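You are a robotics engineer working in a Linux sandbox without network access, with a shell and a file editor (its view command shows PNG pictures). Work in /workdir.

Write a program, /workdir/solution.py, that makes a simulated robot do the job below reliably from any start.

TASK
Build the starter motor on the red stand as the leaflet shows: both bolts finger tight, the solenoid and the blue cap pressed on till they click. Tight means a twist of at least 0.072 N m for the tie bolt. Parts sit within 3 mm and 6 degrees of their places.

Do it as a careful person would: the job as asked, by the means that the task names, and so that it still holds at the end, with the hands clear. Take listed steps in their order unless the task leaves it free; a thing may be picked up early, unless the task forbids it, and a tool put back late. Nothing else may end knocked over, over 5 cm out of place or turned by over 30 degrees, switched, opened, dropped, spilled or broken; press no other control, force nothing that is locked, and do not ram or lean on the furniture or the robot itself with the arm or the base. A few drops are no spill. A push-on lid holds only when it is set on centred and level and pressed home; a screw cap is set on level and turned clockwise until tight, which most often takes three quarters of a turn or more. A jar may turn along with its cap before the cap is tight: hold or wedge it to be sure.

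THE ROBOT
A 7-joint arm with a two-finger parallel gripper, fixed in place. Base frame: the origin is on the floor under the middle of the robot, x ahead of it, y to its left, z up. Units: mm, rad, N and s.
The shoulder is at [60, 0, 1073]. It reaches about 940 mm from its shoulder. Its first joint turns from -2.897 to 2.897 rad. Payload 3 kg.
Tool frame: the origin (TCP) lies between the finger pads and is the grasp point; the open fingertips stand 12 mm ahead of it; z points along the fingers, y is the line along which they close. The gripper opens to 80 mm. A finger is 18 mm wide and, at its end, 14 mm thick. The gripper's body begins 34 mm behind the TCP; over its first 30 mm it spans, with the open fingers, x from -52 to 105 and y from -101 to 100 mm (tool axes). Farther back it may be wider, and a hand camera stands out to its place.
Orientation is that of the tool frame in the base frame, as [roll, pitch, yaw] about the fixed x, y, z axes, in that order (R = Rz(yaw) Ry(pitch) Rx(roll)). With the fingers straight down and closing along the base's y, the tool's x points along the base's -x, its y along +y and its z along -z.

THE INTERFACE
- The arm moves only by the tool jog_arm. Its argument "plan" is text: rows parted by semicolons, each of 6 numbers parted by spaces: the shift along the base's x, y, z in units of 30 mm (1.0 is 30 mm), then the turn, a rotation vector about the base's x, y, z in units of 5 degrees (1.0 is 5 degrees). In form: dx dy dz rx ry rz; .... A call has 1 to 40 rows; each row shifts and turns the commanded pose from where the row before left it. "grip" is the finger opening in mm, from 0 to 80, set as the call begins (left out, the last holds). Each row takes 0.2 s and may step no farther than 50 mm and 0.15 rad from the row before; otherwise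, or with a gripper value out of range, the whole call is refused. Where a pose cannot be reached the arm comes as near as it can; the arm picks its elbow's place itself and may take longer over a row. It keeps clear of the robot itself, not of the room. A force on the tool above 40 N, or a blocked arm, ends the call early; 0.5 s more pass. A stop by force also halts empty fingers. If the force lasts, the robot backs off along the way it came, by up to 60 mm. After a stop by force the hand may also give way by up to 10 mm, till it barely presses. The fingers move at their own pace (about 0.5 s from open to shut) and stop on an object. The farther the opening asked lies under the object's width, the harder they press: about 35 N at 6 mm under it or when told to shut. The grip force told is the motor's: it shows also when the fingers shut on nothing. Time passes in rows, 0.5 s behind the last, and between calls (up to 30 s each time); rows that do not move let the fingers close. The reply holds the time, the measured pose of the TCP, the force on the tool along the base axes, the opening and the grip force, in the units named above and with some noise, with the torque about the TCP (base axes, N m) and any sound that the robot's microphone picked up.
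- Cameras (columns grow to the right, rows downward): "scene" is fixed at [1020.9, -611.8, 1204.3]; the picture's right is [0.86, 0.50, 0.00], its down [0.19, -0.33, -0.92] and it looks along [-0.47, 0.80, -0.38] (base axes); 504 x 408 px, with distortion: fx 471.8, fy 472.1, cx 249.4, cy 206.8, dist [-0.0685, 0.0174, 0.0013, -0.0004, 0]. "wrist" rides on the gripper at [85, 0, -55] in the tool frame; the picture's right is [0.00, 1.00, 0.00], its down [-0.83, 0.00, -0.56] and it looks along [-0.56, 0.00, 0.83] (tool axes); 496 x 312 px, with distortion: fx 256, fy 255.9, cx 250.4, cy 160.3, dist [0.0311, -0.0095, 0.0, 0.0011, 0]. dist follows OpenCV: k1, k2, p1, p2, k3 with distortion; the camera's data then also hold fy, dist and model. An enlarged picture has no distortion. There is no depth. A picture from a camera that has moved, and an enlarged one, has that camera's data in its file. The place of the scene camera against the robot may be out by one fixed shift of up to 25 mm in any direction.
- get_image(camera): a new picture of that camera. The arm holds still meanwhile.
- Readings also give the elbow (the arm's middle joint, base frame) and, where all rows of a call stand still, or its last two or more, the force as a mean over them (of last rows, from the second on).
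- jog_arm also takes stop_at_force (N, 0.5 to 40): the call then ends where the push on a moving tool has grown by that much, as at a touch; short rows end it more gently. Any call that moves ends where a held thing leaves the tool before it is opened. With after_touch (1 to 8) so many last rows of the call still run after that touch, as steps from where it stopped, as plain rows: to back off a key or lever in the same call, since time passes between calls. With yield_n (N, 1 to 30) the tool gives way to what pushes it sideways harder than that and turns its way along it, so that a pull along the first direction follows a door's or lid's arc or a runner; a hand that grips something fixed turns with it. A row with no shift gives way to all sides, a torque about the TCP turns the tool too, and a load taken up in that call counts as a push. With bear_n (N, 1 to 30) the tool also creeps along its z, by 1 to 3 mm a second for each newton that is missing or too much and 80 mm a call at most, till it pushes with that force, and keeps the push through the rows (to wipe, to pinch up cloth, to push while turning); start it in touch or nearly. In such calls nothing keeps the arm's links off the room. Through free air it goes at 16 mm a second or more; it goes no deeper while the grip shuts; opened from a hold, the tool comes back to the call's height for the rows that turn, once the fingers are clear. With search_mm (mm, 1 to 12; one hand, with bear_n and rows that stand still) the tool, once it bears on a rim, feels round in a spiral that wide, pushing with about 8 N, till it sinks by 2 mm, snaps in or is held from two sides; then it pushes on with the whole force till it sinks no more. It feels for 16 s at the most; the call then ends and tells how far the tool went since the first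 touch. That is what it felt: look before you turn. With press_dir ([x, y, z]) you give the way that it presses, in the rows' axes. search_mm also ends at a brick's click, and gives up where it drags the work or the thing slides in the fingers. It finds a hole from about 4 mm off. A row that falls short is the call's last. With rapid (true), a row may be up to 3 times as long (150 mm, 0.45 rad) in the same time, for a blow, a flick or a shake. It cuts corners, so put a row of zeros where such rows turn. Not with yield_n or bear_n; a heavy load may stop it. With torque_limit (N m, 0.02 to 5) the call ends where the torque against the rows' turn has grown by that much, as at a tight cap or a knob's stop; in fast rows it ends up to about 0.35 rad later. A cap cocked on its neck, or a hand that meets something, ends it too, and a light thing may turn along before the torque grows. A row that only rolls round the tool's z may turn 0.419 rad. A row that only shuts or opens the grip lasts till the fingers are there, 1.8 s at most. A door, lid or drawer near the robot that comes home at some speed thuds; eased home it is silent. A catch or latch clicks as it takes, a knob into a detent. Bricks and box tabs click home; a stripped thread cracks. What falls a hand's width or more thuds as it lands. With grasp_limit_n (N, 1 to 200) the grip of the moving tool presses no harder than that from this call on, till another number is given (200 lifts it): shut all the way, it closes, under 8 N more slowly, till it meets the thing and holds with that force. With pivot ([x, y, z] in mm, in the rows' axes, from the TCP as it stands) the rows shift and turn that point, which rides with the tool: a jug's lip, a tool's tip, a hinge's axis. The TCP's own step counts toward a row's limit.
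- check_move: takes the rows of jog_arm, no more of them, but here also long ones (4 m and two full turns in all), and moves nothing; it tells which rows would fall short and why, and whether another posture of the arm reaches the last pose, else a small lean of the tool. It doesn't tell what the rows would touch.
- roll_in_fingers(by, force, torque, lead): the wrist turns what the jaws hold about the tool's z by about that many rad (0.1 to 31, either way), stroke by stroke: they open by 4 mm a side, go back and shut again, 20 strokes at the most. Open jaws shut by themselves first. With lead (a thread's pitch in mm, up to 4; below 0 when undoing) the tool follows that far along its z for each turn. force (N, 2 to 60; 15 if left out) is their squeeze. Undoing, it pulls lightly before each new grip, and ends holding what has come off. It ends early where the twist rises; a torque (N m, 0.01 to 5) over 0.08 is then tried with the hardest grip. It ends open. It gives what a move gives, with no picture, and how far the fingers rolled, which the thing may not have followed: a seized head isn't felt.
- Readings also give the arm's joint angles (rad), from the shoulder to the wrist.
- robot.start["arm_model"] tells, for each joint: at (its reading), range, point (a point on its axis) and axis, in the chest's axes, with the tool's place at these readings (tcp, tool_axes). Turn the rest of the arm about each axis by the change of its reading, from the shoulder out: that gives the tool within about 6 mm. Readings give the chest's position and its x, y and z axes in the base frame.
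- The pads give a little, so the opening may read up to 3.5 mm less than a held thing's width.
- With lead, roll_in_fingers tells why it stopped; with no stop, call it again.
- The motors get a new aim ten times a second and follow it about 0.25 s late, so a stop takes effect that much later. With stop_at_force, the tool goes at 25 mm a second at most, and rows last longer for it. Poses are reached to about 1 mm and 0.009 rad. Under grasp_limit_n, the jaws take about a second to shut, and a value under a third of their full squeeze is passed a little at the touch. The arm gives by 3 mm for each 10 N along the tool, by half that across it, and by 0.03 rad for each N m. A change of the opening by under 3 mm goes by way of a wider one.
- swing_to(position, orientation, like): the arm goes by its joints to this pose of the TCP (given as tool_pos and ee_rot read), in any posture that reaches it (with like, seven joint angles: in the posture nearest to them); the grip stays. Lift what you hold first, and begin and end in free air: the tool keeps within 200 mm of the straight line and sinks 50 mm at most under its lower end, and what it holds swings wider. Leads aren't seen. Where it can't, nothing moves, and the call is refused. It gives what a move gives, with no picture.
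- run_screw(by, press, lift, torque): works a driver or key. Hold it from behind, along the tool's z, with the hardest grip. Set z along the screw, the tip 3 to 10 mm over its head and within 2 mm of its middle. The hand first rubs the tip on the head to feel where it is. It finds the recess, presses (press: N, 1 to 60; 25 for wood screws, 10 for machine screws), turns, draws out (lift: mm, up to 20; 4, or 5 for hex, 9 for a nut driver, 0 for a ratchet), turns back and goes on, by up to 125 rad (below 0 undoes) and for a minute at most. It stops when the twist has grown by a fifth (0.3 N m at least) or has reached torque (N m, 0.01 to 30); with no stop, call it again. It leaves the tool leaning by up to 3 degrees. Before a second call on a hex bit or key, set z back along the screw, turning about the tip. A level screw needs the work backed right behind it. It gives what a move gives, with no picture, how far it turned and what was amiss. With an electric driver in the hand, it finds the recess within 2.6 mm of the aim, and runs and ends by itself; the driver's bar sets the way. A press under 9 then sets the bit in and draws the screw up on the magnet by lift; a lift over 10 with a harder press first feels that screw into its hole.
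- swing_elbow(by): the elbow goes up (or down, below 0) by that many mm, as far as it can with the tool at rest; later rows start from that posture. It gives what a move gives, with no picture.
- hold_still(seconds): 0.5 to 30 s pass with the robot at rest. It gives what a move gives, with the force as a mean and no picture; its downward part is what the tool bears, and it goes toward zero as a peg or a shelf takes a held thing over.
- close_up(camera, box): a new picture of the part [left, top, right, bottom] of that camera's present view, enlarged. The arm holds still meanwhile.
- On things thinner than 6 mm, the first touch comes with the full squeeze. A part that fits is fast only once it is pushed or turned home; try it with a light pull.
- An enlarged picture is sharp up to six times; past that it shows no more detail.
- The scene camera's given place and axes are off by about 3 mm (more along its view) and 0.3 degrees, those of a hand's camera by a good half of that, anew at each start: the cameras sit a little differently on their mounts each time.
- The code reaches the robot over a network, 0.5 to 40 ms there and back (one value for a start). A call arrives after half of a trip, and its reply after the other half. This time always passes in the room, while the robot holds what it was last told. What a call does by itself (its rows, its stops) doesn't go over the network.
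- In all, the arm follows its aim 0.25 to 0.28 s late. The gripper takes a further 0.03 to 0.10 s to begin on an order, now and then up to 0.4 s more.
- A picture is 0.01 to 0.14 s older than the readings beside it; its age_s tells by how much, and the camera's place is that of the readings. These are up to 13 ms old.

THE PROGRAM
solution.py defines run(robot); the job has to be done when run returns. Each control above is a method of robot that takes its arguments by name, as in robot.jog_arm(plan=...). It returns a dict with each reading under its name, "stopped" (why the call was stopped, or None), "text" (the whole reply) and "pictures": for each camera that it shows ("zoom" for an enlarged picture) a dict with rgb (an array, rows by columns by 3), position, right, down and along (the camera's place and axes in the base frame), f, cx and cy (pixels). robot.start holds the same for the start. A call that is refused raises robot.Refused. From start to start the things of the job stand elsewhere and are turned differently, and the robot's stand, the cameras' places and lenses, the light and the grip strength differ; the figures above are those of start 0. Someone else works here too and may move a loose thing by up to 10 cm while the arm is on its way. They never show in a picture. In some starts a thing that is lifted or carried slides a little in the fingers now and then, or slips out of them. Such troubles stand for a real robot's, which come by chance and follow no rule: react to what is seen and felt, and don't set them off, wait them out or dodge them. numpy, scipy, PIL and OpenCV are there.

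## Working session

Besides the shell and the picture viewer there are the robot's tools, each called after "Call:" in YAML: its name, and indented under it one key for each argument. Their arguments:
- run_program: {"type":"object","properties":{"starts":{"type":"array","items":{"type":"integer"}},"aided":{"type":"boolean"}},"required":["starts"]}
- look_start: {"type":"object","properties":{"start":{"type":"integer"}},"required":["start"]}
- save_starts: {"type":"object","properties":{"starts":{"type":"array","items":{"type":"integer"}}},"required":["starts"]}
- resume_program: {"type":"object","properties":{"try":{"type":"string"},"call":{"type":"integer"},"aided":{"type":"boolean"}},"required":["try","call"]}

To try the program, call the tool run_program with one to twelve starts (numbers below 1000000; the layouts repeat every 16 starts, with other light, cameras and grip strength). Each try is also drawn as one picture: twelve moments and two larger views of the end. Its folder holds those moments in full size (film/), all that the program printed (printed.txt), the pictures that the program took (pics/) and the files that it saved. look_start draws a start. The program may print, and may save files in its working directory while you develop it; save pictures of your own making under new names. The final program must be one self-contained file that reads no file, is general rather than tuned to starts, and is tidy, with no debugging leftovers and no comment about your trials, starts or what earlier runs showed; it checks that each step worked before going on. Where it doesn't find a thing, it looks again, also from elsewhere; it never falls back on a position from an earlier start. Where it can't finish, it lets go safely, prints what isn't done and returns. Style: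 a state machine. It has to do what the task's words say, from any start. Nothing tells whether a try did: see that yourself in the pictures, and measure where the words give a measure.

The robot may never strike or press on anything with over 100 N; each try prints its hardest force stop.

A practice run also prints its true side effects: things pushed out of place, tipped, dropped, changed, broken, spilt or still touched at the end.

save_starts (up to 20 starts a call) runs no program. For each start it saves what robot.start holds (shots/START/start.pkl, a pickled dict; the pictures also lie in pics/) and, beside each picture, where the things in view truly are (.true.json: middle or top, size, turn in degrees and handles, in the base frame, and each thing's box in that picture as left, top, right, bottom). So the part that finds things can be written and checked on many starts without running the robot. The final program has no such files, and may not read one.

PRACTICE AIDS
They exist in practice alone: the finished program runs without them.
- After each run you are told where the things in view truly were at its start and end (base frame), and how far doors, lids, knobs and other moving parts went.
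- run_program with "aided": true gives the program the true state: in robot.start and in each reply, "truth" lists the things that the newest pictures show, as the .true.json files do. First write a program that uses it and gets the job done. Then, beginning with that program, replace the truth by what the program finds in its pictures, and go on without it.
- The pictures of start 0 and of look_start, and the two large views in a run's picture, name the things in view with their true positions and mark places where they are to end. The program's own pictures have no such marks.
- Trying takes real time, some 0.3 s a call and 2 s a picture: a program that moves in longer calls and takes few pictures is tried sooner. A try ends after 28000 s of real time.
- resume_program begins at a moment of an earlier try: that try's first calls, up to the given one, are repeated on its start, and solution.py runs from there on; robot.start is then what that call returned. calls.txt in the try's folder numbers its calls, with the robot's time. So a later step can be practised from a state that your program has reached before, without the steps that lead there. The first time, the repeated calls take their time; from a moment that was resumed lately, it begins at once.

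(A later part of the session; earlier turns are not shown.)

```bash
cd /workdir; cat src/d_arm.py src/e_bench.py
```

```text
# ---------------------------------------------------------------------------- the arm

SHOULDER = np.array([60.0, 0.0, 1073.0])
FINGERS_DOWN = np.diag([-1.0, 1.0, -1.0, 1.0])
CAMERA_PLACE = np.array([85.0, 0.0, -55.0])
CAMERA_SQUINT = 34.3    # between the fingers and the hand camera's axis
SETTLING_ROWS = 3
PAD_MIDDLE = 3          # ahead of the TCP


def attitude(heading, tilt=0.0):
    """The hand with its camera facing the heading and its fingers tilted that way from plumb."""
    return turn('z', heading) @ turn('y', -tilt) @ FINGERS_DOWN


def bearing_of(point):
    return np.degrees(np.arctan2(point[1] - SHOULDER[1], point[0] - SHOULDER[0]))


def coordinates(hand):
    """The hand's place, its lean as a level rotation vector, and its heading.

    The heading is counted so that the last joint's stop is never crossed.
    """
    x, y, z = hand[:3, 2]
    lean = np.array([y, -x, 0]) * np.arctan2(np.hypot(x, y), -z) / (np.hypot(x, y) + 1e-12)
    middle = bearing_of(hand[:3, 3]) + 45
    heading = yaw_of(twist(np.r_[0, 0, 0, -lean]) @ hand @ FINGERS_DOWN)
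    return np.r_[hand[:3, 3], np.degrees(lean[:2]), middle + wrap(heading - middle)]


def hand_at(place):
    return twist(np.r_[place[:3], np.radians(place[3:5]), 0]) @ attitude(place[5])


def heading_of(hand):
    return coordinates(hand)[5]


def posture(hand):
    """The likeliest posture of the arm at this pose of the hand.

    Returns the frame of the wrist joint (x up the forearm, y to its left), and the room
    that is left to the nearest limit, in mm or degrees; below 0 the pose is out of reach.
    """
    across, along = hand[:3, 1], hand[:3, 2]
    last = bearing_of(hand[:3, 3]) - heading_of(hand) + np.arange(-90, 91, 3)
    left = np.outer(np.cos(np.radians(last)), across) + np.outer(np.sin(np.radians(last)), hand[:3, 0])
    offset = np.cross(left, along)
    wrist = apply(hand, (0, 0, -207)) + 88 * offset
    span, home = norm(SHOULDER - wrist, axis=1), unit(SHOULDER - wrist)
    up = unit((0, 0, 1) - home * home[:, 2:])
    side = np.cross(home, up)
    angle = np.arccos(np.clip((span ** 2 + 393 ** 2 - 327 ** 2) / (2 * span * 393), -1, 1)) + 0.21
    on_home, on_up, on_side = ((left * axis).sum(1) for axis in (home, up, side))
    sine = -on_home / np.tan(angle) / np.hypot(on_up, on_side)
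    swivel = np.arcsin(np.clip(sine, -1, 1)) - np.arctan2(on_up, on_side)
    elbow = up * np.cos(swivel)[:, None] + side * np.sin(swivel)[:, None]
    forearm = home * np.cos(angle)[:, None] + elbow * np.sin(angle)[:, None]
    roll = np.degrees(np.arccos(np.clip((np.cross(home, elbow) * left).sum(1), -1, 1)))
    bend = np.degrees(np.arctan2((forearm * offset).sum(1), -forearm @ along))
    room = np.min([716 - span, span - 230, 50 - abs(np.degrees(swivel)), 140 - roll, bend + 26, 170 - bend,
                   last + 198, 108 - last, 100 * (1 - abs(sine))], 0)
    best = np.argmin(20 * np.degrees(swivel) ** 2 + roll ** 2 + 1000 * np.maximum(3 - room, 0))
    frame = shift(*wrist[best])
    frame[:3, :3] = np.column_stack([forearm[best], left[best], np.cross(forearm[best], left[best])])
    return frame, room[best]


def reach_left(hand):
    return posture(hand)[1]


def finger_boxes(opening):
    inner = opening / 2
    return [box(-half, half, inner + near, inner + far, back, front, yaw)
            for half, near, far, back, front in ((9, 0, 14.5, -7, 12), (10.5, 7, 21, -16, -7),
                                                 (10.5, 12, 27, -34, -16))
            for yaw in (0, 180)]


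def rows_along(corners, step):
    """Poses along the lines through the corners, eased at both ends if the steps are long."""
    places = np.array([coordinates(corner) for corner in corners])
    ways = np.diff(places, axis=0)
    rows = np.maximum(norm(ways[:, :3], axis=1) / step, (norm(ways[:, 3:5], axis=1) + abs(ways[:, 5])) / 6.5)
    marks = np.r_[0, np.cumsum(rows + 1e-6)]
    count = int(marks[-1]) + 1
    speeds = np.r_[0.3, 0.7, np.ones(count - 1), 0.7, 0.3] if step > 10 and count > 1 else np.ones(count)
    return [hand_at(place) for place in interp1d(marks / marks[-1], places, axis=0)(
        np.minimum(np.cumsum(speeds) / speeds.sum(), 1))]


def stepped(pose, row):
    """The pose after a shift along the base axes and a turn about them."""
    result = twist(row) @ pose
    result[:3, 3] = pose[:3, 3] + row[:3]
    return result


def row_between(start, end):
    return np.r_[end[:3, 3] - start[:3, 3], rotation_between(start, end)]


def nearest_on_path(poses, pose):
    between = [stepped(start, share * row_between(start, end))
               for start, end in itertools.pairwise(poses) for share in np.linspace(0, 1, 11)]
    return min(between, key=lambda other: norm(row_between(other, pose) * (1, 1, 1, 50, 50, 50)))


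class Arm:
    """Moves the hand. It keeps track of the pose aimed at, which the arm meets only roughly."""

    def __init__(self, robot):
        self.robot = robot
        self.aim, self.samples, self.sounds = None, 0, ''
        self.note(robot.hold_still(seconds=0.5), disturbed=True)

    def note(self, reply, path=(), disturbed=False):
        self.reply = reply
        roll, pitch, yaw = np.degrees(reply['ee_rot'])
        self.pose = shift(*reply['tool_pos']) @ turn('z', yaw) @ turn('y', pitch) @ turn('x', roll)
        self.force = np.array(reply['ft_force'])
        self.opening, self.joints = reply['gripper_width'], np.degrees(reply['joint angles'])
        self.sounds += f' {reply.get("heard") or ""}'.rstrip()
        self.stopped = reply['stopped']
        if path and not self.stopped and norm((self.pose - self.aim)[:3, 3]) > 15:
            self.stopped = 'the hand did not get there'
        if self.stopped and "row's line" in reply['text'] and path:
            self.aim = nearest_on_path(path, self.pose)
        elif disturbed or self.stopped:
            self.aim, self.samples = self.pose.copy(), int(norm(self.force) < 3)
        elif norm(self.force) < 5:
            self.samples = min(self.samples + 1, 12)
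            self.aim = stepped(self.aim, row_between(self.aim, self.pose) / self.samples)
        return self.stopped

    def follow(self, poses, **options):
        """Runs through the poses, a row each. Returns why it stopped early, if it did."""
        for first in range(0, len(poses), 40):
            path = [self.aim, *poses[first:first + 40]]
            rows = [row_between(*pair) / np.repeat((30, np.radians(5)), 3) for pair in itertools.pairwise(path)]
            plan = '; '.join(' '.join(f'{value:.5f}' for value in row) for row in rows)
            self.aim = path[-1]
            if self.note(self.robot.jog_arm(plan=plan, **options), path):
                break
        return self.stopped

    def move(self, *goals, step=35.0, **options):
        legs = [rows_along(ends, step) for ends in itertools.pairwise((self.aim, *goals))]
        return self.follow(sum(legs, []) + [goals[-1]] * SETTLING_ROWS, **options)

    def align(self, goal, within=0.55):
        """Goes to a near goal and corrects what the readings show to be missing sideways."""
        for _ in range(4):
            if self.move(goal):
                break
            miss = self.pose[:2, 3] - goal[:2, 3]
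            if norm(miss) < within:
                break
            self.aim = shift(*(0.6 * miss)) @ goal
        return self.stopped

    def rise(self, by, step=35.0, **options):
        return self.move(shift(z=by) @ self.aim, step=step, **options)

    def grip(self, opening, **options):
        self.follow([self.aim] * 2, grip=float(np.clip(opening, 0, 80)), **options)

    def roll_to(self, angle):
        """Rolls the hand till the last joint is at this angle."""
        way = angle - self.joints[6]
        self.follow([self.aim @ turn('z', part) for part in np.linspace(0, way, 2 + int(abs(way) / 8))])

    def raise_elbow(self):
        """Brings the elbow back over the arm, if it has strayed to one side."""
        side = unit(np.cross(posture(self.pose)[0][:3, 3] - SHOULDER, (0, 0, 1)))
        if abs((self.reply['elbow'] - SHOULDER) @ side) > 40:
            self.note(self.robot.swing_elbow(by=200), disturbed=True)

    def is_twisted(self):
        return lean_of(self.pose) > 140 and (abs(self.joints[2]) > 75 or abs(self.joints[4]) > 100)

    def straighten(self, goal):
        """Swings to the goal in a plain posture. The hand has to be well clear of everything."""
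        plain = np.radians([bearing_of(goal[:3, 3]), 0, 0, 130, 0, 50, 0])
        orientation = Rotation.from_matrix(goal[:3, :3]).as_euler('xyz')
        self.note(self.robot.swing_to(position=goal[:3, 3].tolist(), orientation=orientation.tolist(),
                                      like=plain.tolist()), disturbed=True)


class HandCamera:
    def __init__(self, robot, arm):
        self.robot, self.arm = robot, arm
        self.whole = Picture(robot.get_image(camera='wrist')['pictures']['wrist'])
        self.on_hand = inv(arm.pose) @ self.whole.told
        self.mount = np.eye(4)

    def shoot(self, points, most=6.0):
        """An enlarged picture that just holds the points, as far as they are in view."""
        size = np.array(self.whole.rgb.shape[1::-1], float)
        in_camera = apply(inv(self.arm.pose @ self.on_hand @ self.mount), np.reshape(points, (-1, 3)))
        pixels = np.clip(self.whole.pixels(in_camera), 0, size)
        most = min(most, 8 * max(in_camera[:, 2].mean(), 50) / self.whole.f)
        extent = size * np.clip((np.ptp(pixels, axis=0) / size).max() * 1.03, 1 / most, 0.98)
        corner = np.clip((pixels.min(0) + pixels.max(0) - extent) / 2, 0, size - extent)
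        reply = self.robot.close_up(camera='wrist', box=[round(v) for v in (*corner, *(corner + extent))])
        fingers = (finger_boxes(self.arm.opening), self.arm.pose)
        return Picture(reply['pictures']['zoom'], self.mount, [fingers])


def viewpoint(target, heading, slant, distance, off_axis=8):
    """The hand's pose from which the camera sees the target at this slant from plumb."""
    hand = attitude(heading, slant + off_axis - CAMERA_SQUINT)
    eye = np.asarray(target) - attitude(heading, slant)[:3, 2] * distance
    return shift(*(eye - apply(hand, CAMERA_PLACE))) @ hand


# ---------------------------------------------------------------------------- the bench

def box_points(solids, gap):
    """Points on the faces of boxes."""
    found = []
    for solid in solids:
        low, high = np.r_[solid.corners.min(0), solid.foot], np.r_[solid.corners.max(0), solid.top]
        grid = np.array(list(itertools.product(
            *(np.linspace(a, b, int((b - a) / gap) + 2) for a, b in zip(low, high)))))
        found.append(grid[((grid == low) | (grid == high)).any(1)])
    return np.vstack(found)


class Relief:
    """The heights of the things on the bench, once for each margin that is to be kept from them."""
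    MARGINS = (0, 2, 4, 7, 12, 20, 32, 50)

    def __init__(self, chart, clutter, hulls):
        self.floor, self.back, self.size = chart.frame[2, 3], inv(chart.frame), chart.size
        heights = clutter.copy()
        for hull in sorted((apply(self.back, hull) for hull in hulls), key=lambda hull: hull[:, 2].max()):
            cv2.fillConvexPoly(heights, cv2.convexHull(hull[:, :2].round().astype(np.int32)), int(hull[:, 2].max()))
        self.layers = np.zeros((*heights.shape, len(self.MARGINS)), np.int16)
        for index, growth in enumerate(np.diff(self.MARGINS, prepend=0)):
            heights = cv2.dilate(heights, cv2.getStructuringElement(cv2.MORPH_ELLIPSE, (2 * growth + 1,) * 2))
            self.layers[..., index] = heights + self.MARGINS[index] * (heights > 0)

    def gaps(self, points):
        """For each point and margin: how far the point could sink."""
        local = apply(self.back, points)
        cells = np.clip(local[..., :2] + 0.5, 0, self.size - 1).astype(int)
        return local[..., 2:] - self.layers[cells[..., 1], cells[..., 0]]

    def gap(self, points, margin):
        return self.gaps(points)[..., self.MARGINS.index(margin)]

    def height_at(self, points, margin=0):
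        """How high above the bench the things under the points reach."""
        return points[..., 2] - self.floor - self.gap(points, margin)

    def nearness(self, points, least, wanted):
        """The cost of the points' keeping less than the wanted margin; infinite under the least."""
        kept = max(itertools.compress(self.MARGINS, self.gaps(points).min(0) > 0.6), default=-1)
        return np.inf if kept < least else 10 * max(1 - kept / wanted, 0) ** 2


class Bench:
    """What is known of the bench and the things on it."""
    X_RANGE, Y_RANGE = (-560, 660), (-260, 400)     # the part that is searched, in the stand's frame

    def __init__(self, stand):
        self.stand, self.block, self.wood = stand, None, None
        self.chart = Chart(stand, self.X_RANGE, self.Y_RANGE)
        self.clutter = np.zeros(self.chart.size[::-1], np.uint8)    # heights, on the chart
        self.loose, self.fitted = [], []

    @property
    def height(self):
        return self.stand[2, 3]

    @property
    def hue(self):
        return -np.diff(self.wood)

    def fixtures(self):
        found = [([*STAND, STAND_FOOT, *STAND_SCREWS], self.stand)]
        return found if self.block is None else [*found, (BLOCK, self.block)]

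    def solids_near(self, point, distance, but=None):
        """What stands around a point, but for the thing at a pose, as (solids, pose)."""
        things = [(t.kind.solids, t.pose) for t in self.loose + self.fitted if t.pose is not but]
        near = [([s for s in solids if s.distance(apply(inv(pose), point)) < distance], pose)
                for solids, pose in self.fixtures() + things]
        return [(solids, pose) for solids, pose in near if solids]

    def floors_at(self, point):
        """The heights of the surfaces on which a thing may stand there, the highest first."""
        found = [self.height]
        for solid, pose in ((STAND_FOOT, self.stand), (STAND[-1], self.stand), (BLOCK[0], self.block)):
            if pose is not None and solid.distance(np.r_[apply(inv(pose), point)[:2], solid.top - 1]) < 0:
                found.append(self.height + solid.top)
        return found[::-1]

    def relief(self, *without):
        hulls = [apply(pose, hull) for solids, pose in self.fixtures() for solid in solids for hull in solid.hulls()]
        hulls += [hull for thing in self.loose + self.fitted if thing not in without for hull in thing.hulls()]
        return Relief(self.chart, self.clutter, hulls)

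    def is_tight_for(self, hand):
        """Whether the arm, at this pose of the hand, is near things whose place or its own is in doubt."""
        return (Relief(self.chart, self.clutter, []).gap(arm_points(hand), 32).min() < 0
                or self.relief().gap(apply(posture(hand)[0], FOREARM_POINTS), 50).min() < 30)

    def hovering(self, thing):
        """How far a thing's lowest point is above the floor under it."""
        lowest = min(thing.skin(), key=lambda point: point[2])
        return lowest[2] - next((floor for floor in self.floors_at(lowest) if floor < thing.middle[2]), self.height)

    def bears(self, relief, thing):
        """Whether a thing can be at rest like this: it is no known one, and neither floats nor pierces the floor."""
        if any(other.kind is thing.kind and norm(other.middle - thing.middle) < 8 for other in self.loose + self.fitted):
            return False
        holes = np.vstack([self.stand[:3, 3], apply(self.block, [(0, 0, 0), (*SPARE_HOLE, 0)])])
        in_hole = lean_of(thing.pose) < 20 and norm((holes - thing.pose[:3, 3])[:, :2], axis=1).min() < 10
        return relief.gap(thing.skin(), 4).min() < 3 and (in_hole or self.hovering(thing) > -6)

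    def set_down(self, pictures, thing):
        """The pose of a thing laid flat on the floor under it, if the pictures bear that out."""
        solids, middle, axis = thing.kind.solids, shift(*thing.middle), thing.pose[:3, 2]
        miss = min((lean_of(rest) - lean_of(thing.pose) for rest in thing.kind.rests), key=abs)
        righting = twist(np.r_[0, 0, 0, np.radians(miss) * unit(np.cross((0, 0, 1), axis))])
        flat = Thing(thing.kind, middle @ righting @ inv(middle) @ thing.pose)
        pose = fit(pictures, solids, shift(z=-self.hovering(flat)) @ flat.pose, (2, 2, 0, 0, 0, 0.03), about=middle)
        return pose if likeness(pictures, solids, pose) > 0.8 * likeness(pictures, solids, thing.pose) else thing.pose

    def crowding(self, relief, point):
        """How hemmed in a place is: the mean height of its horizon, and more where it is far out."""
        radii = np.arange(15, 220, 8)
        around = np.array([circle(radius, 0) for radius in radii]) + (*point[:2], self.height)
        horizon = np.degrees(np.arctan2(-relief.gap(around, 7), radii[:, None])).max(0).mean()
        beyond = max(norm((point - SHOULDER)[:2]) - 700, 0) / 8 + max(-170 - apply(inv(self.stand), point)[1], 0)
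        return horizon + beyond

    def free_spots(self, thing, count):
        """Places on the bare bench, within easy reach, at which a thing can be put down."""
        bare = self.relief().layers[..., 0] == 0
        room = cv2.distanceTransform(bare.astype(np.uint8), cv2.DIST_L2, 5)
        places = apply(self.chart.frame, np.dstack([*np.indices(bare.shape)[::-1], 0 * bare]))
        reach = norm((places - SHOULDER)[..., :2], axis=2)
        allowed = (380 < reach) & (reach < 660) & (apply(inv(self.stand), places)[..., 1] > -170)
        way = norm(places - thing.pose[:3, 3], axis=2) + norm(places - self.stand[:3, 3], axis=2)
        return [pose[:3, 3] for _, pose in self.chart.peaks(np.minimum(room, 80) * allowed / (1 + way / 1500), count, 70)]

    def hue_fits(self, pictures, thing):
        body = thing.kind.solids[0]
        points = np.vstack([circle(0.85 * r, z) for r, z in body.section if r > body.radius / 2])
        hues = [np.median(sample(p.hues, p.project(apply(thing.pose, points))), 0) for p in pictures]
        allowed = 0.14 + 0.2 * norm(thing.kind.hue) ** 2
        return min(norm(hue - self.hue - thing.kind.hue) for hue in hues) < allowed

    def views_of(self, pictures, thing):
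        """The pictures that hold the thing, the nearest first."""
        views = [p for p in pictures if p.holds(p.project(thing.middle), 10)]
        return sorted(views, key=lambda p: norm(p.eye - thing.middle))

    def has_room_for(self, thing):
        taken = [(other.middle, other.kind.solids[0].radius) for other in self.loose]
        taken += [(apply(self.stand, (*solid.at, 0)), solid.radius) for solid in STAND[:-1]]
        return all(norm((thing.middle - place)[:2]) > 0.7 * (radius + thing.kind.solids[0].radius)
                   for place, radius in taken)

    def find_block(self, pictures):
        """Finds the wooden block by the armature that stands in it."""
        circles = [(r, z + ARMATURE.rests_at) for r, z in ARMATURE.marks]
        score, = self.chart.circle_scores(pictures, [circles])
        for _, pose in self.chart.peaks(score, 6):
            views = self.views_of(pictures, Thing(ARMATURE, pose @ shift(45, -35)))[:3]
            if views:
                pose = search(views, BLOCK, pose, 5, np.arange(-12, 13, 2), gap=4)
                pose = fit(views, BLOCK, pose, (3, 3, 0, 0, 0, 0.03), 3, (2, 1.2, 0.8))
                if likeness(views, BLOCK, pose, 3) > 0.4:
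                    self.block = pose
                    self.loose += [Thing(ARMATURE, pose @ shift(z=ARMATURE.rests_at)),
                                   *(Thing(BOLT, pose @ shift(x, 0, BOLT.rests_at)) for x in BOLT_HOLES)]
                    return

    def find_things(self, pictures, wanted):
        """Adds those of the wanted parts (a list of kinds) that stand in the pictures."""
        kinds = [kind for kind in KINDS if kind in wanted]
        scores = self.chart.circle_scores(pictures, [[(r, z + k.rests_at) for r, z in k.marks] for k in kinds])
        leads = [(value, kind, pose) for kind, score in zip(kinds, scores)
                 for value, pose in self.chart.peaks(score, 40) if value > 0.17]
        wanted, doubtful = list(wanted), []

        def admit(thing, least):
            if thing.score > least and thing.kind in wanted and self.has_room_for(thing):
                wanted.remove(thing.kind)
                self.loose.append(thing)

        for _, kind, pose in sorted(leads, key=lambda lead: -lead[0]):
            pose[2, 3] = self.height + kind.rests_at if kind.rests_at else self.floors_at(pose[:3, 3])[0]
            guess = Thing(kind, pose)
            views = self.views_of(pictures, guess)[:3]
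            if (views and kind in wanted and sum(thing.kind is kind for thing in doubtful) < 9
                    and self.has_room_for(guess) and self.hue_fits(views, guess)):
                doubtful.append(find_near(views, kind, pose, 4, 1.5))
                admit(doubtful[-1], 0.62)
        for thing in sorted(doubtful, key=lambda thing: -thing.score):
            admit(thing, 0.28)

    def find_changes(self, pictures, earlier_pictures, kind):
        """Leads to a lost part: the places at which the pictures show something new of its size."""
        relief, total, count = self.relief(), 0, 0.5
        places = apply(self.stand, np.mgrid[slice(*self.X_RANGE, 5), -235:330:5, 5:260:10].reshape(3, -1).T)
        places = places[(relief.gap(places, 0) > 0) & (relief.gap(places, 4) < kind.size / 2)]
        places = places[Relief(self.chart, self.clutter, []).height_at(places) < 30]
        things = [hull for thing in self.loose + self.fitted for hull in thing.hulls()]
        for picture, earlier in zip(pictures, earlier_pictures):
            (fingers, hand), blur = picture.screens[0], picture.scale * kind.size / 4
            fingers = [apply(hand, finger.hulls()[0] * (1.2, 0.92, 1.1)) for finger in fingers]
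            picture.keep_new_edges(earlier, self.height, things + fingers)
            news = cv2.GaussianBlur(norm(picture.edges, axis=2), (0, 0), blur)
            if kind is not BOLT:    # a lone straight edge counts for little
                news -= 0.7 * norm(cv2.GaussianBlur(picture.edges, (0, 0), blur), axis=2)
            pixels = picture.project(places)
            total, count = total + blur * sample(news, pixels) * picture.holds(pixels), count + picture.holds(pixels)
        scores = total / count
        for _ in range(3):
            place = places[scores.argmax()]
            yield Thing(kind, shift(*place) @ shift(z=-kind.height / 2), scores.max())
            scores[norm((places - place)[:, :2], axis=1) < 25 + kind.size / 2] = 0

    def find_stray(self, pictures, kind, centre, span):
        """The likeliest part of this kind, not known yet, that the pictures show around a place."""
        relief = self.relief()
        if kind is BOLT:
            heads = [head for head in brass_spots(pictures, self.hue) if not self.solids_near(head, 1)]
            found = [bolt_at(pictures, head, relief) for head in heads[:6]]
        else:
            places = cube(centre, span, 0.8 * kind.slack)
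            margin = next(margin for margin in relief.MARGINS if margin > kind.size / 4)
            borne = (relief.gap(places, margin) < kind.size / 2) & (places[:, 2] > self.height)
            found = find_fallen(pictures, kind, np.vstack([places[borne], centre]), partial(self.bears, relief))
        stray = likeliest([Thing(kind, shift(*centre)), *found])
        if kind.reversible and lean_of(stray.pose) > 90:
            stray.pose = stray.pose @ shift(z=kind.height) @ turn('x', 180)
        return stray

    def find_clutter(self, pictures):
        """Takes whatever else covers the back of the bench for an obstacle.

        The pale leaflet leans back; the dark toolbox rises straight from its foot.
        """
        votes = 0
        for picture in pictures:
            shapes = [thing.bounds(5) for thing in self.loose]
            shapes += [apply(pose, box_points([s], 500)) for solids, pose in picture.screens
                       for s in solids if isinstance(s, Prism)]
            wooden = norm(cv2.blur(picture.hues, (5, 5)) - self.hue, axis=2) < 0.09
            light = picture.tones[..., 2] > self.wood[2] - 0.15
            layers = np.dstack([wooden, ~wooden, ~wooden & light]) * (1 - picture.mask(shapes)[..., None])
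            patch, valid, first = self.chart.lay(picture, np.dstack([layers, picture.tones[..., 0]]))
            patch[..., 3] *= patch[..., :2].sum(2)
            votes = votes + self.chart.paste(patch * valid[..., None], first)
        bare, covered, pale, tones = np.moveaxis(votes, 2, 0)
        mask = (covered > 3 * bare + 0.5).astype(np.uint8)
        mask[:100 - self.Y_RANGE[0]] = 0
        mask = cv2.morphologyEx(mask, cv2.MORPH_OPEN, np.ones((11, 11)))
        depth = cv2.morphologyEx(np.maximum.accumulate(mask), cv2.MORPH_CLOSE, np.ones((1, 121))).cumsum(0)
        upright = np.convolve((mask * (depth < 20) * (covered - 3 * pale)).sum(0), np.ones(41), 'same') > 0
        upright &= depth.any(0)
        self.clutter = np.minimum(LEAFLET_SLOPE * depth, 255).astype(np.uint8)
        if upright.any():
            first = int(np.median((depth[:, upright] > 0).argmax(0))) - 40
            shades = np.median((tones / (bare + covered + 1e-6))[first:first + 50, upright], 1)
            darkening = shades[:-8] - shades[8:]
            foot = first + 8 + (darkening >= min(0.25, darkening.max())).argmax()
            self.clutter[:, upright] = 0
            self.clutter[foot:, ndimage.maximum_filter(upright, 21)] = TOOLBOX_HEIGHT
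```

```bash
cd /workdir; cat src/f_plan.py
```

```text
# ---------------------------------------------------------------------------- planning

# The hand's body, the box on its back, the camera, the camera's stalk, the wrist, its handle and its plug.
HAND_POINTS = box_points([box(-19, 19, -101, 101, -100, -34), box(-25, 25, -85, 85, -100, -38),
                          box(-52, -21, -19, 19, -100, -56), box(74, 118, -16, 16, -95, -52),
                          box(21, 74, -7, 7, -105, -72), box(-45, 45, -35, 25, -200, -105),
                          box(-35, 35, -92, 45, -170, -105), box(-20, 20, 0, 105, -125, -100)], 9)
FOREARM_POINTS = np.array([
    *[(x, y, z) for x, z, _ in circle(52, 0) for y in range(-50, 131, 20)],
    *[(x, y, z) for x in range(20, 300, 20) for y in np.linspace(-55, 135 - x / 4, 9) for z in (-55, 55)]])
AWKWARD = 30    # an errand's cost above which a detour is worth a thought


@cache
def finger_points(opening):
    return box_points(finger_boxes(opening), 4)


def arm_points(hand):
    return np.vstack([apply(hand, HAND_POINTS), apply(posture(hand)[0], FOREARM_POINTS)])


def headroom(relief, hand, points, margin):
    """How far the hand could sink before the arm, or these points in its frame, come too near to a thing."""
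    return min(relief.gap(apply(hand, np.vstack([points, HAND_POINTS])), margin).min(),
               relief.gap(apply(posture(hand)[0], FOREARM_POINTS), 50).min() + 30)


def lean_cost(lean):
    return lean / 16 + (lean / 35) ** 2


def flip_cost(hand, wrist):
    """A wrist that is nearly straight, or bent backward, may flip over."""
    bend = np.degrees(np.arctan2(wrist[:3, 2] @ hand[:3, 2], -wrist[:3, 0] @ hand[:3, 2]))
    return max(0, 15 - bend) / 2


def finger_cost(relief, hand, opening):
    return relief.nearness(apply(hand, finger_points(opening)), 0, 5) / 2


def arm_cost(relief, hand):
    """How awkward this pose of the hand is; infinite if it is out of reach or touches something."""
    if lean_of(hand) < 100:
        return np.inf
    for points in (HAND_POINTS[::23], HAND_POINTS):
        body = apply(hand, points)
        cost = 2 * relief.nearness(body, 2, 16)
        if cost == np.inf or body[:, 2].min() < relief.floor + 4 or norm(apply(hand, (0, 0, -207)) - SHOULDER) > 805:
            return np.inf
    wrist, room = posture(hand)
    cost += 2 * relief.nearness(apply(wrist, FOREARM_POINTS), 7, 50) if room > 0 else np.inf
    aside = heading_of(hand) - bearing_of(hand[:3, 3])
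    cost += max(0, 25 - room) ** 2 / 100 + flip_cost(hand, wrist)
    return cost + lean_cost(180 - lean_of(hand)) + ((aside - 20) / 80) ** 2


@dataclass
class Grip:
    cost: float
    band: Band
    hand: np.ndarray    # its pose in the part's frame


@cache
def grips_on(kind, standing):
    """The ways in which the fingers can hold a part, closing along its y."""
    found = []
    offsets = (0, -3, 3, -5, 5) if standing else (0, -3, 3, -5, 5, -6, 6, -7, 7, -8, 8)
    for band, tilt, share, offset in itertools.product(
            kind.bands[:1 if standing else None], range(-160, 161, 5), (0, 0.5, 1), offsets):
        depth = share * (band.high - band.low - 4) + 9 * abs(turn('y', tilt)[0]).sum()     # of the pads' middle
        height = band.low + depth if abs(tilt) < 105 else band.high - depth
        hand = shift(offset, 0, height) @ attitude(0, tilt) @ shift(z=-PAD_MIDDLE)
        axis = apply(inv(hand), [(0, 0, z) for z in np.arange(band.low, band.high, 0.5)])
        contact = (abs(axis - (0, 0, PAD_MIDDLE)) < 9).all(1).sum() / 2
        around = apply(hand, np.vstack([HAND_POINTS, finger_points(band.width + 1)]))
        if contact >= 3 and any(kind.distance(apply(turn('z', yaw), around)) > 0 for yaw in (0, 90 * (not standing))):
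            x, _, z = inv(hand)[:3, 3] - CAMERA_PLACE
            foot_hidden = abs(np.degrees(np.arctan2(-x, z)) - CAMERA_SQUINT) > 30
            cost = 20 / contact + 2 * share + tilt % 2 + abs(offset) * (3 if standing else 0.33) + 8 * foot_hidden
            found.append(Grip(cost, band, hand))
    return found


def skews_for(part):
    """The ways in which the hand may be askew as it shuts on a part, each with its cost."""
    rolls = (0, -6, 6, -12, 12) if part.stands and not part.kind.rests_at else (0,)
    asides = (0, -24, 24) if part.stands and part.kind.height < 15 else (0,)
    return [(abs(roll) + abs(aside) / 3, shift(y=aside) @ turn('x', roll)) for roll in rolls for aside in asides]


@dataclass
class Errand:
    """A plan to take a part and to set it down or, with no band to grip, to rake it along."""
    cost: float = np.inf
    part: Thing = None
    band: Band = None
    grip: np.ndarray = None     # the hand's pose in the part's frame
    skew: np.ndarray = None     # from there, the hand's pose as it takes the part
    opening: float = 0          # of the fingers as they come down
    place: np.ndarray = None    # the part's pose at the end
    final: bool = False         # whether that is on the motor
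    anyhow: bool = False        # whether the part is just grabbed, and may turn as the fingers shut
    drags: bool = False         # whether a stroke bears on top of the part, or pushes it from behind


def cheapest(errands):
    return min(errands, key=lambda errand: errand.cost)


def plan_errand(relief, part, places, final=False):
    """The grip that serves best both for taking a part and for setting it at one of the places."""
    kind, known = part.kind, {}

    def placing_cost(hand, band):
        key = band.width, *hand.round(2).flat
        if key not in known:
            hand = shift(z=band.drop * final) @ hand
            known[key] = arm_cost(relief, hand) + finger_cost(relief, hand, band.width + 6) + final * (band.drop / 7) ** 2
        return known[key]

    if lean_of(part.pose) > 172:
        headings = [(0, heading) for heading in range(45, 405, 90 if kind is BRUSHES else 45)]
    elif not part.stands:
        headings = [(abs(roll) / 4, part.uphill + side + roll) for side in (0, 180) for roll in (0, -10, 10, -25, 25)]
    elif kind.flats:
        headings = [(0, flat + side) for flat in kind.flats for side in (-90, 90)]
    else:
        headings = [(4 * bool(heading % 15), heading) for heading in range(0, 360, 5)]
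    options = []
    for grip, (odd, heading) in itertools.product(grips_on(kind, part.stands), headings):
        hand = turn('z', heading) @ grip.hand
        if (lean := 180 - lean_of(part.pose @ hand)) < 62:
            options.append((grip.cost + odd + lean_cost(lean), grip.cost + odd, grip.band, hand))
    options.sort(key=itemgetter(0))

    def askew(extra, skew):
        return ((least + extra, cost + extra, band, hand, skew) for least, cost, band, hand in options)

    best = Errand()
    for least, cost, band, hand, skew in heapq.merge(*itertools.starmap(askew, skews_for(part)), key=itemgetter(0)):
        if 2 * least > best.cost:
            break
        taking = part.pose @ hand @ skew
        cost += 20 * sum(norm(rotation_between(taking, balked)) < 0.2 for balked in part.balked)
        cost += arm_cost(relief, taking)
        if cost < best.cost and (part.stands or kind.distance(apply(hand, finger_points(band.width + 3))) > 0):
            width = band.width + 2 * abs(skew[1, 3])
            cost, opening = min((cost + finger_cost(relief, taking, width + play) + 12 / play, min(width + play, 80))
                                for play in (14, 6))
            for place in places if cost < best.cost else ():
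                if (total := cost + placing_cost(place @ hand, band)) < best.cost:
                    best = Errand(total, part, band, hand, skew, opening, place, final)
    return best


def plan_fitting(bench, part, step):
    seat = bench.stand @ shift(*step.seat) @ shift(z=step.proud)
    seats = [seat @ turn('z', yaw) for yaw in range(0, 360, step.kind.period if step.kind.keyed else 15)]
    return plan_errand(bench.relief(part), part, seats, final=True)


def parking_attitudes(part):
    """How a part may be put down, the best first: its pose over the origin and the ways it may face."""
    kind, lean = part.kind, lean_of(part.pose)
    lying = min(kind.rests, key=lambda rest: abs(lean_of(rest) - 80))
    if lean < 40 or lean < 120 and kind not in (CARRIER, ARMATURE, BOLT):
        yield np.eye(4), range(0, 360, 30)
    if lean > 8 and kind.height > kind.radius:
        yield lying, (120, 135, 150)
        yield lying, range(0, 360, 45)
    if lean > 120:      # let go at a slant, it tips over by itself
        for slant, height in ((95, 0), (95, 15)) if kind is CARRIER else ((75, 25), (75, 50), (70, 62)):
            sunk = Thing(kind, turn('y', slant)).skin()[:, 2].min()
            yield shift(z=height - sunk) @ turn('y', slant), range(0, 360, 30)


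def plan_parking(bench, part):
    """An errand that leaves a part where, and so that, it is easier to take."""
    relief, spots, best = bench.relief(part), bench.free_spots(part, 3), Errand()
    if part.kind is ARMATURE and lean_of(part.pose) < 40:
        spots = [apply(bench.block, (*SPARE_HOLE, ARMATURE.rests_at))]
    spins = range(0, 360, 45) if lean_of(part.pose) > 172 else (part.uphill,)
    for rest, yaws in parking_attitudes(part):
        places = [shift(*spot) @ turn('z', bearing_of(spot) + yaw) @ rest @ turn('z', 180 - spin)
                  for spot, yaw, spin in itertools.product(spots, yaws, spins) if norm((spot - part.middle)[:2]) > 20]
        best = cheapest([best, plan_errand(relief, part, places)])
        if best.cost < AWKWARD or part.stands:
            break
    return replace(best, cost=best.cost + AWKWARD - 5 + 15 * part.parked)


def pinches(part):
    """The ways in which the pads can pinch a part as it lies: cost, width, attitude and shift of the hand."""
    flesh = apply(part.pose, part.kind.flesh[::1 + len(part.kind.flesh) // 6000])
    for heading, tilt, roll in itertools.product(range(0, 360, 15), range(-45, 46, 15), (0, -12, 12)):
        frame = shift(*flesh.mean(0)) @ attitude(heading, tilt) @ turn('x', roll)
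        x, y, z = apply(inv(frame), flesh).T
        sides = np.full((101, 101, 2), -99.0)   # how far the part reaches to either pad, in cells of 2 mm
        np.maximum.at(sides, tuple((np.array([x, z]) / 2 + 50.5).astype(int)), np.c_[y, -y])
        sides = cv2.dilate(sides, np.ones((9, 9)))
        widths = sides.sum(2)
        tapers = widths - cv2.erode(widths, cv2.getStructuringElement(cv2.MORPH_CROSS, (5, 5)))
        for i, j in np.argwhere((2 < widths) & (widths < 72) & (tapers < 2.5)):
            x, y, z = 2 * i - 100, sides[i, j, 0] - widths[i, j] / 2, 2 * j - 100
            if i % 2 == 0:
                cost = 3 * tapers[i, j] + np.hypot(x, y) / 2 + abs(z) / 4 + abs(roll) / 2 + abs(tilt) / 15
                yield cost, round(widths[i, j]) + 1, frame, (x, y, z - PAD_MIDDLE)


def plan_grab(bench, part):
    """An errand that takes a part out of a tight spot as it lies, by whatever the fingers can get around."""
    relief, best = bench.relief(part), Errand()
    lying = shift(*-part.middle[:2], -part.skin()[:, 2].min()) @ part.pose
    lying = turn('z', -np.degrees(np.arctan2(lying[1, 2], lying[0, 2]))) @ lying
    places = [(abs(yaw) / 20, shift(*spot) @ turn('z', bearing_of(spot) + 135 + yaw) @ lying)
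              for spot in bench.free_spots(part, 2) for yaw in range(-180, 180, 30)]
    for cost, width, frame, offset in sorted(pinches(part), key=itemgetter(0)):
        if 2 * cost > best.cost:
            break
        hand = frame @ shift(*offset)
        for opening in (min(width + play, 80) for play in (26, 16, 8)):
            total = cost + finger_cost(relief, hand, opening) + 20 / (opening - width)
            if total < best.cost and (total := total + arm_cost(relief, hand)) < best.cost:
                around = apply(hand, np.vstack([HAND_POINTS[::3], finger_points(opening)]))
                if part.kind.distance(apply(inv(part.pose), np.linspace(around, around + (0, 0, 40), 9))) > 1:
                    grip = inv(part.pose) @ hand
                    best = cheapest([best, *(
                        Errand(total + turned + arm_cost(relief, place @ grip), part, Band(width, 0, 0), grip,
                               np.eye(4), opening, place, anyhow=True) for turned, place in places)])
    return replace(best, cost=best.cost + AWKWARD + 10 + 30 * part.parked)


def plan_stroke(bench, part):
    """A stroke of the shut fingertips that brings a part farther into the open."""
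    relief, with_part, skin = bench.relief(part), bench.relief(), part.skin()
    floor, lies = skin[:, 2].min(), 45 < lean_of(part.pose) < 120
    frame = turn('z', np.degrees(np.arctan2(part.pose[1, 2], part.pose[0, 2])))
    attitudes = [attitude(heading, tilt) @ turn('x', roll) for heading, tilt, roll in
                 itertools.product(range(0, 360, 15), (0, -15, 15, -30, 30, -45), (0, -10, 10))]
    best = Errand()
    for angle in (0, 20, 90, 160, 180, 200, 270, 340) if lies else range(0, 360, 30):
        direction, drags = (frame @ turn('z', angle))[:3, 0], lies and angle % 180 != 90
        lengths = itertools.takewhile(lambda length: relief.gap(skin + length * direction, 0).min() > -3,
                                      range(20, 170, 10))
        cost, length = min(((bench.crowding(relief, part.middle + length * direction) + length / 20, length)
                            for length in lengths), default=(np.inf, 0))
        if cost > bench.crowding(relief, part.middle):
            continue
        if drags:
            spots = apply(part.pose, [(0, 0, share * part.kind.height) for share in (0.2, 0.5, 0.8)])
            spots = [spot - (0, 0, with_part.gap(spot, 0) - 2) for spot in spots if (spot - part.middle) @ direction > -1]
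        else:
            behind = part.middle + (((skin - part.middle) @ direction).min() - 19) * direction
            spots = [np.r_[behind[:2], floor + height] for height in (2, 8, 16) if floor + height < part.top - 2]
        for spot, hand in itertools.product(spots, attitudes):
            tips = apply(hand, finger_points(0))
            hand = shift(*spot - tips[tips[:, 2] < tips[:, 2].min() + 1].mean(0)) @ hand
            total = cost + with_part.nearness(apply(hand, finger_points(0)), 0, 1) / 10
            for share in np.linspace(0, 1, 5):
                if total < best.cost:
                    on_way = shift(*share * length * direction) @ hand
                    total += (arm_cost(relief, on_way) + finger_cost(relief, on_way, 0)) / 15
            if total < best.cost:
                best = Errand(total, part, grip=inv(part.pose) @ hand, skew=np.eye(4),
                              place=shift(*length * direction) @ part.pose, drags=drags)
    return best


def plan_moving(bench, parts, step):
    """The errand that fits one of the parts or, where that is awkward, parks it."""
    errands = [plan_fitting(bench, part, step) for part in parts]
    if cheapest(errands).cost > AWKWARD:
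        errands += [plan_parking(bench, part) for part in parts]
    errands += [plan_grab(bench, part) for part in parts
                if not part.stands and cheapest(errands).cost > (3 if lean_of(part.pose) > 120 else 2) * AWKWARD]
    return cheapest(errands)


def plan_step(bench, step):
    """The next errand of a step. It may be to clear another part out of the way."""
    parts = [thing for thing in bench.loose if thing.kind is step.kind]
    errand, cleared = plan_moving(bench, parts, step), copy.copy(bench)
    if errand.cost > 2 * AWKWARD:
        others = [thing for thing in bench.loose if thing.kind not in (BOLT, step.kind) and thing.top > parts[0].middle[2]
                  and norm((thing.middle - parts[0].middle)[:2]) < 50 + thing.top - bench.height]
        for group in (*itertools.combinations(others, 1), others) if others else ():
            cleared.loose = [thing for thing in bench.loose if thing not in group]
            if plan_moving(cleared, parts, step).cost < errand.cost - AWKWARD:
                if (clearing := cheapest(plan_parking(bench, other) for other in group)).part:
                    return clearing
    return errand if errand.part else cheapest(plan_stroke(bench, part) for part in parts)


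def walled_in(bench):
    """The loose parts that the motor, once it has grown, would keep the arm from."""
    later = copy.copy(bench)
    later.loose, later.fitted = list(bench.loose), list(bench.fitted)
    for step in LEAFLET[len(bench.fitted):]:
        for part in [thing for thing in later.loose if thing.kind is step.kind]:
            behind = apply(inv(bench.stand), part.middle)[1] > 0 and not part.kind.rests_at
            if behind and len(later.fitted) > 7 and plan_fitting(later, part, step).cost > AWKWARD:
                yield part
            later.loose.remove(part)
        later.fitted.append(Thing(step.kind, bench.stand @ shift(*step.seat)))


def plan_view(bench, thing, heading, distance):
    """A pose of the hand, as near to this heading as may be, from which the camera sees a thing."""
    relief, target = bench.relief(), thing.neck[:3, 3] if thing.stands else thing.middle
    rim = circle(0.6 * thing.kind.radius, thing.top + 1) + (*target[:2], 0)
    options = sorted((abs(aside) / 30 + abs(slant - 22) / 10 + farther / 25, aside, slant, farther)
                     for aside in range(-180, 180, 20) for slant in range(-18, 53, 10) for farther in (0, 50, 110, 180))
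    best = np.inf, None
    for cost, aside, slant, farther in options:
        if cost > best[0]:
            break
        view = viewpoint(target, heading + aside, slant, distance + farther)
        if reach_left(view) > 8 and headroom(relief, view, finger_points(80), 12) > 5:
            rays = np.linspace(rim, apply(view, CAMERA_PLACE), 80)
            cost += 12 * (relief.gap(rays, 0) < 0).any(0).mean()
            best = min(best, (cost, view), key=lambda option: option[0])
    return best[1]


def at_height(pose, z):
    return shift(z=z - pose[2, 3]) @ pose


def lowest_heights(relief, track, points, margins):
    """For each pose of the hand: the TCP's least height at which the arm and these points keep its margin."""
    return np.array([hand[2, 3] - headroom(relief, hand, points, margin) for hand, margin in zip(track, margins)])


def high_route(bench, start, goal):
    """The corners of a way for the empty hand: up, over everything, and down."""
    points = np.vstack([finger_points(0), finger_points(80)])[::5]
    track = [start, *rows_along((start, goal), 10)]
    level = lowest_heights(bench.relief(), track, points, itertools.repeat(12)).max() + 8
    if norm((goal - start)[:2, 3]) > 90:
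        level = max(level, bench.height + 130)
    return [at_height(end, level) for end in (start, goal) if end[2, 3] < level] + [goal]


def low_route(bench, start, goal, part, held):
    """The rows of a way to above the goal on which a carried part, should it fall, comes to least harm."""
    relief, load = bench.relief(part), Thing(part.kind, held).skin()
    points = np.vstack([finger_points(part.kind.bands[0].width)[::5], load])
    first, way = coordinates(start), coordinates(goal) - coordinates(start)
    across = np.r_[way[1], -way[0], 0, 0, 0, 0] / max(norm(way[:2]), 150)
    routes = []
    for aside, shares in [(0, ()), *itertools.product((-220, -160, -100, -50, 50, 100, 160, 220),
                                                      ((0.15,), (0.5,), (0.9,), (0.2, 1.1)))]:
        corners = [hand_at(first + share * way + aside * across) for share in shares]
        track = [start, *rows_along((start, *corners, goal), 10)]
        to_go = [norm((apply(hand, points) - apply(goal, points))[:, :2], axis=1).max() for hand in track]
        margins = [max(margin for margin in relief.MARGINS if margin <= min(7, rest / 5)) for rest in to_go]
        heights = ndimage.maximum_filter1d(lowest_heights(relief, track, points, margins), 5) + 9
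        heights[-1] = max(heights[-1], goal[2, 3])
        hurdles, count = ndimage.label([relief.height_at(apply(hand, load), 12).max() > 0.5 for hand in track])
        for hurdle in range(1, count + 1):
            heights[hurdles == hurdle] = heights[hurdles == hurdle].max()
        route = [at_height(hand, z) for hand, z in zip(track, heights)]
        wrists, rooms = zip(*map(posture, route[::3]))
        front = min(apply(inv(bench.stand) @ hand, load)[:, 1].mean() for hand in route[len(route) // 4:])
        cost = (heights - start[2, 3] + 25 + 150 * (hurdles > 0)).sum() + 200 * sum(map(flip_cost, route[::3], wrists))
        routes.append((front < -170 or min(rooms) < -2, cost, route))
    route = min(routes, key=lambda option: option[:2])[2]
    return [row for leg in ((start, route[0]), route) for row in rows_along(leg, 22)]
```

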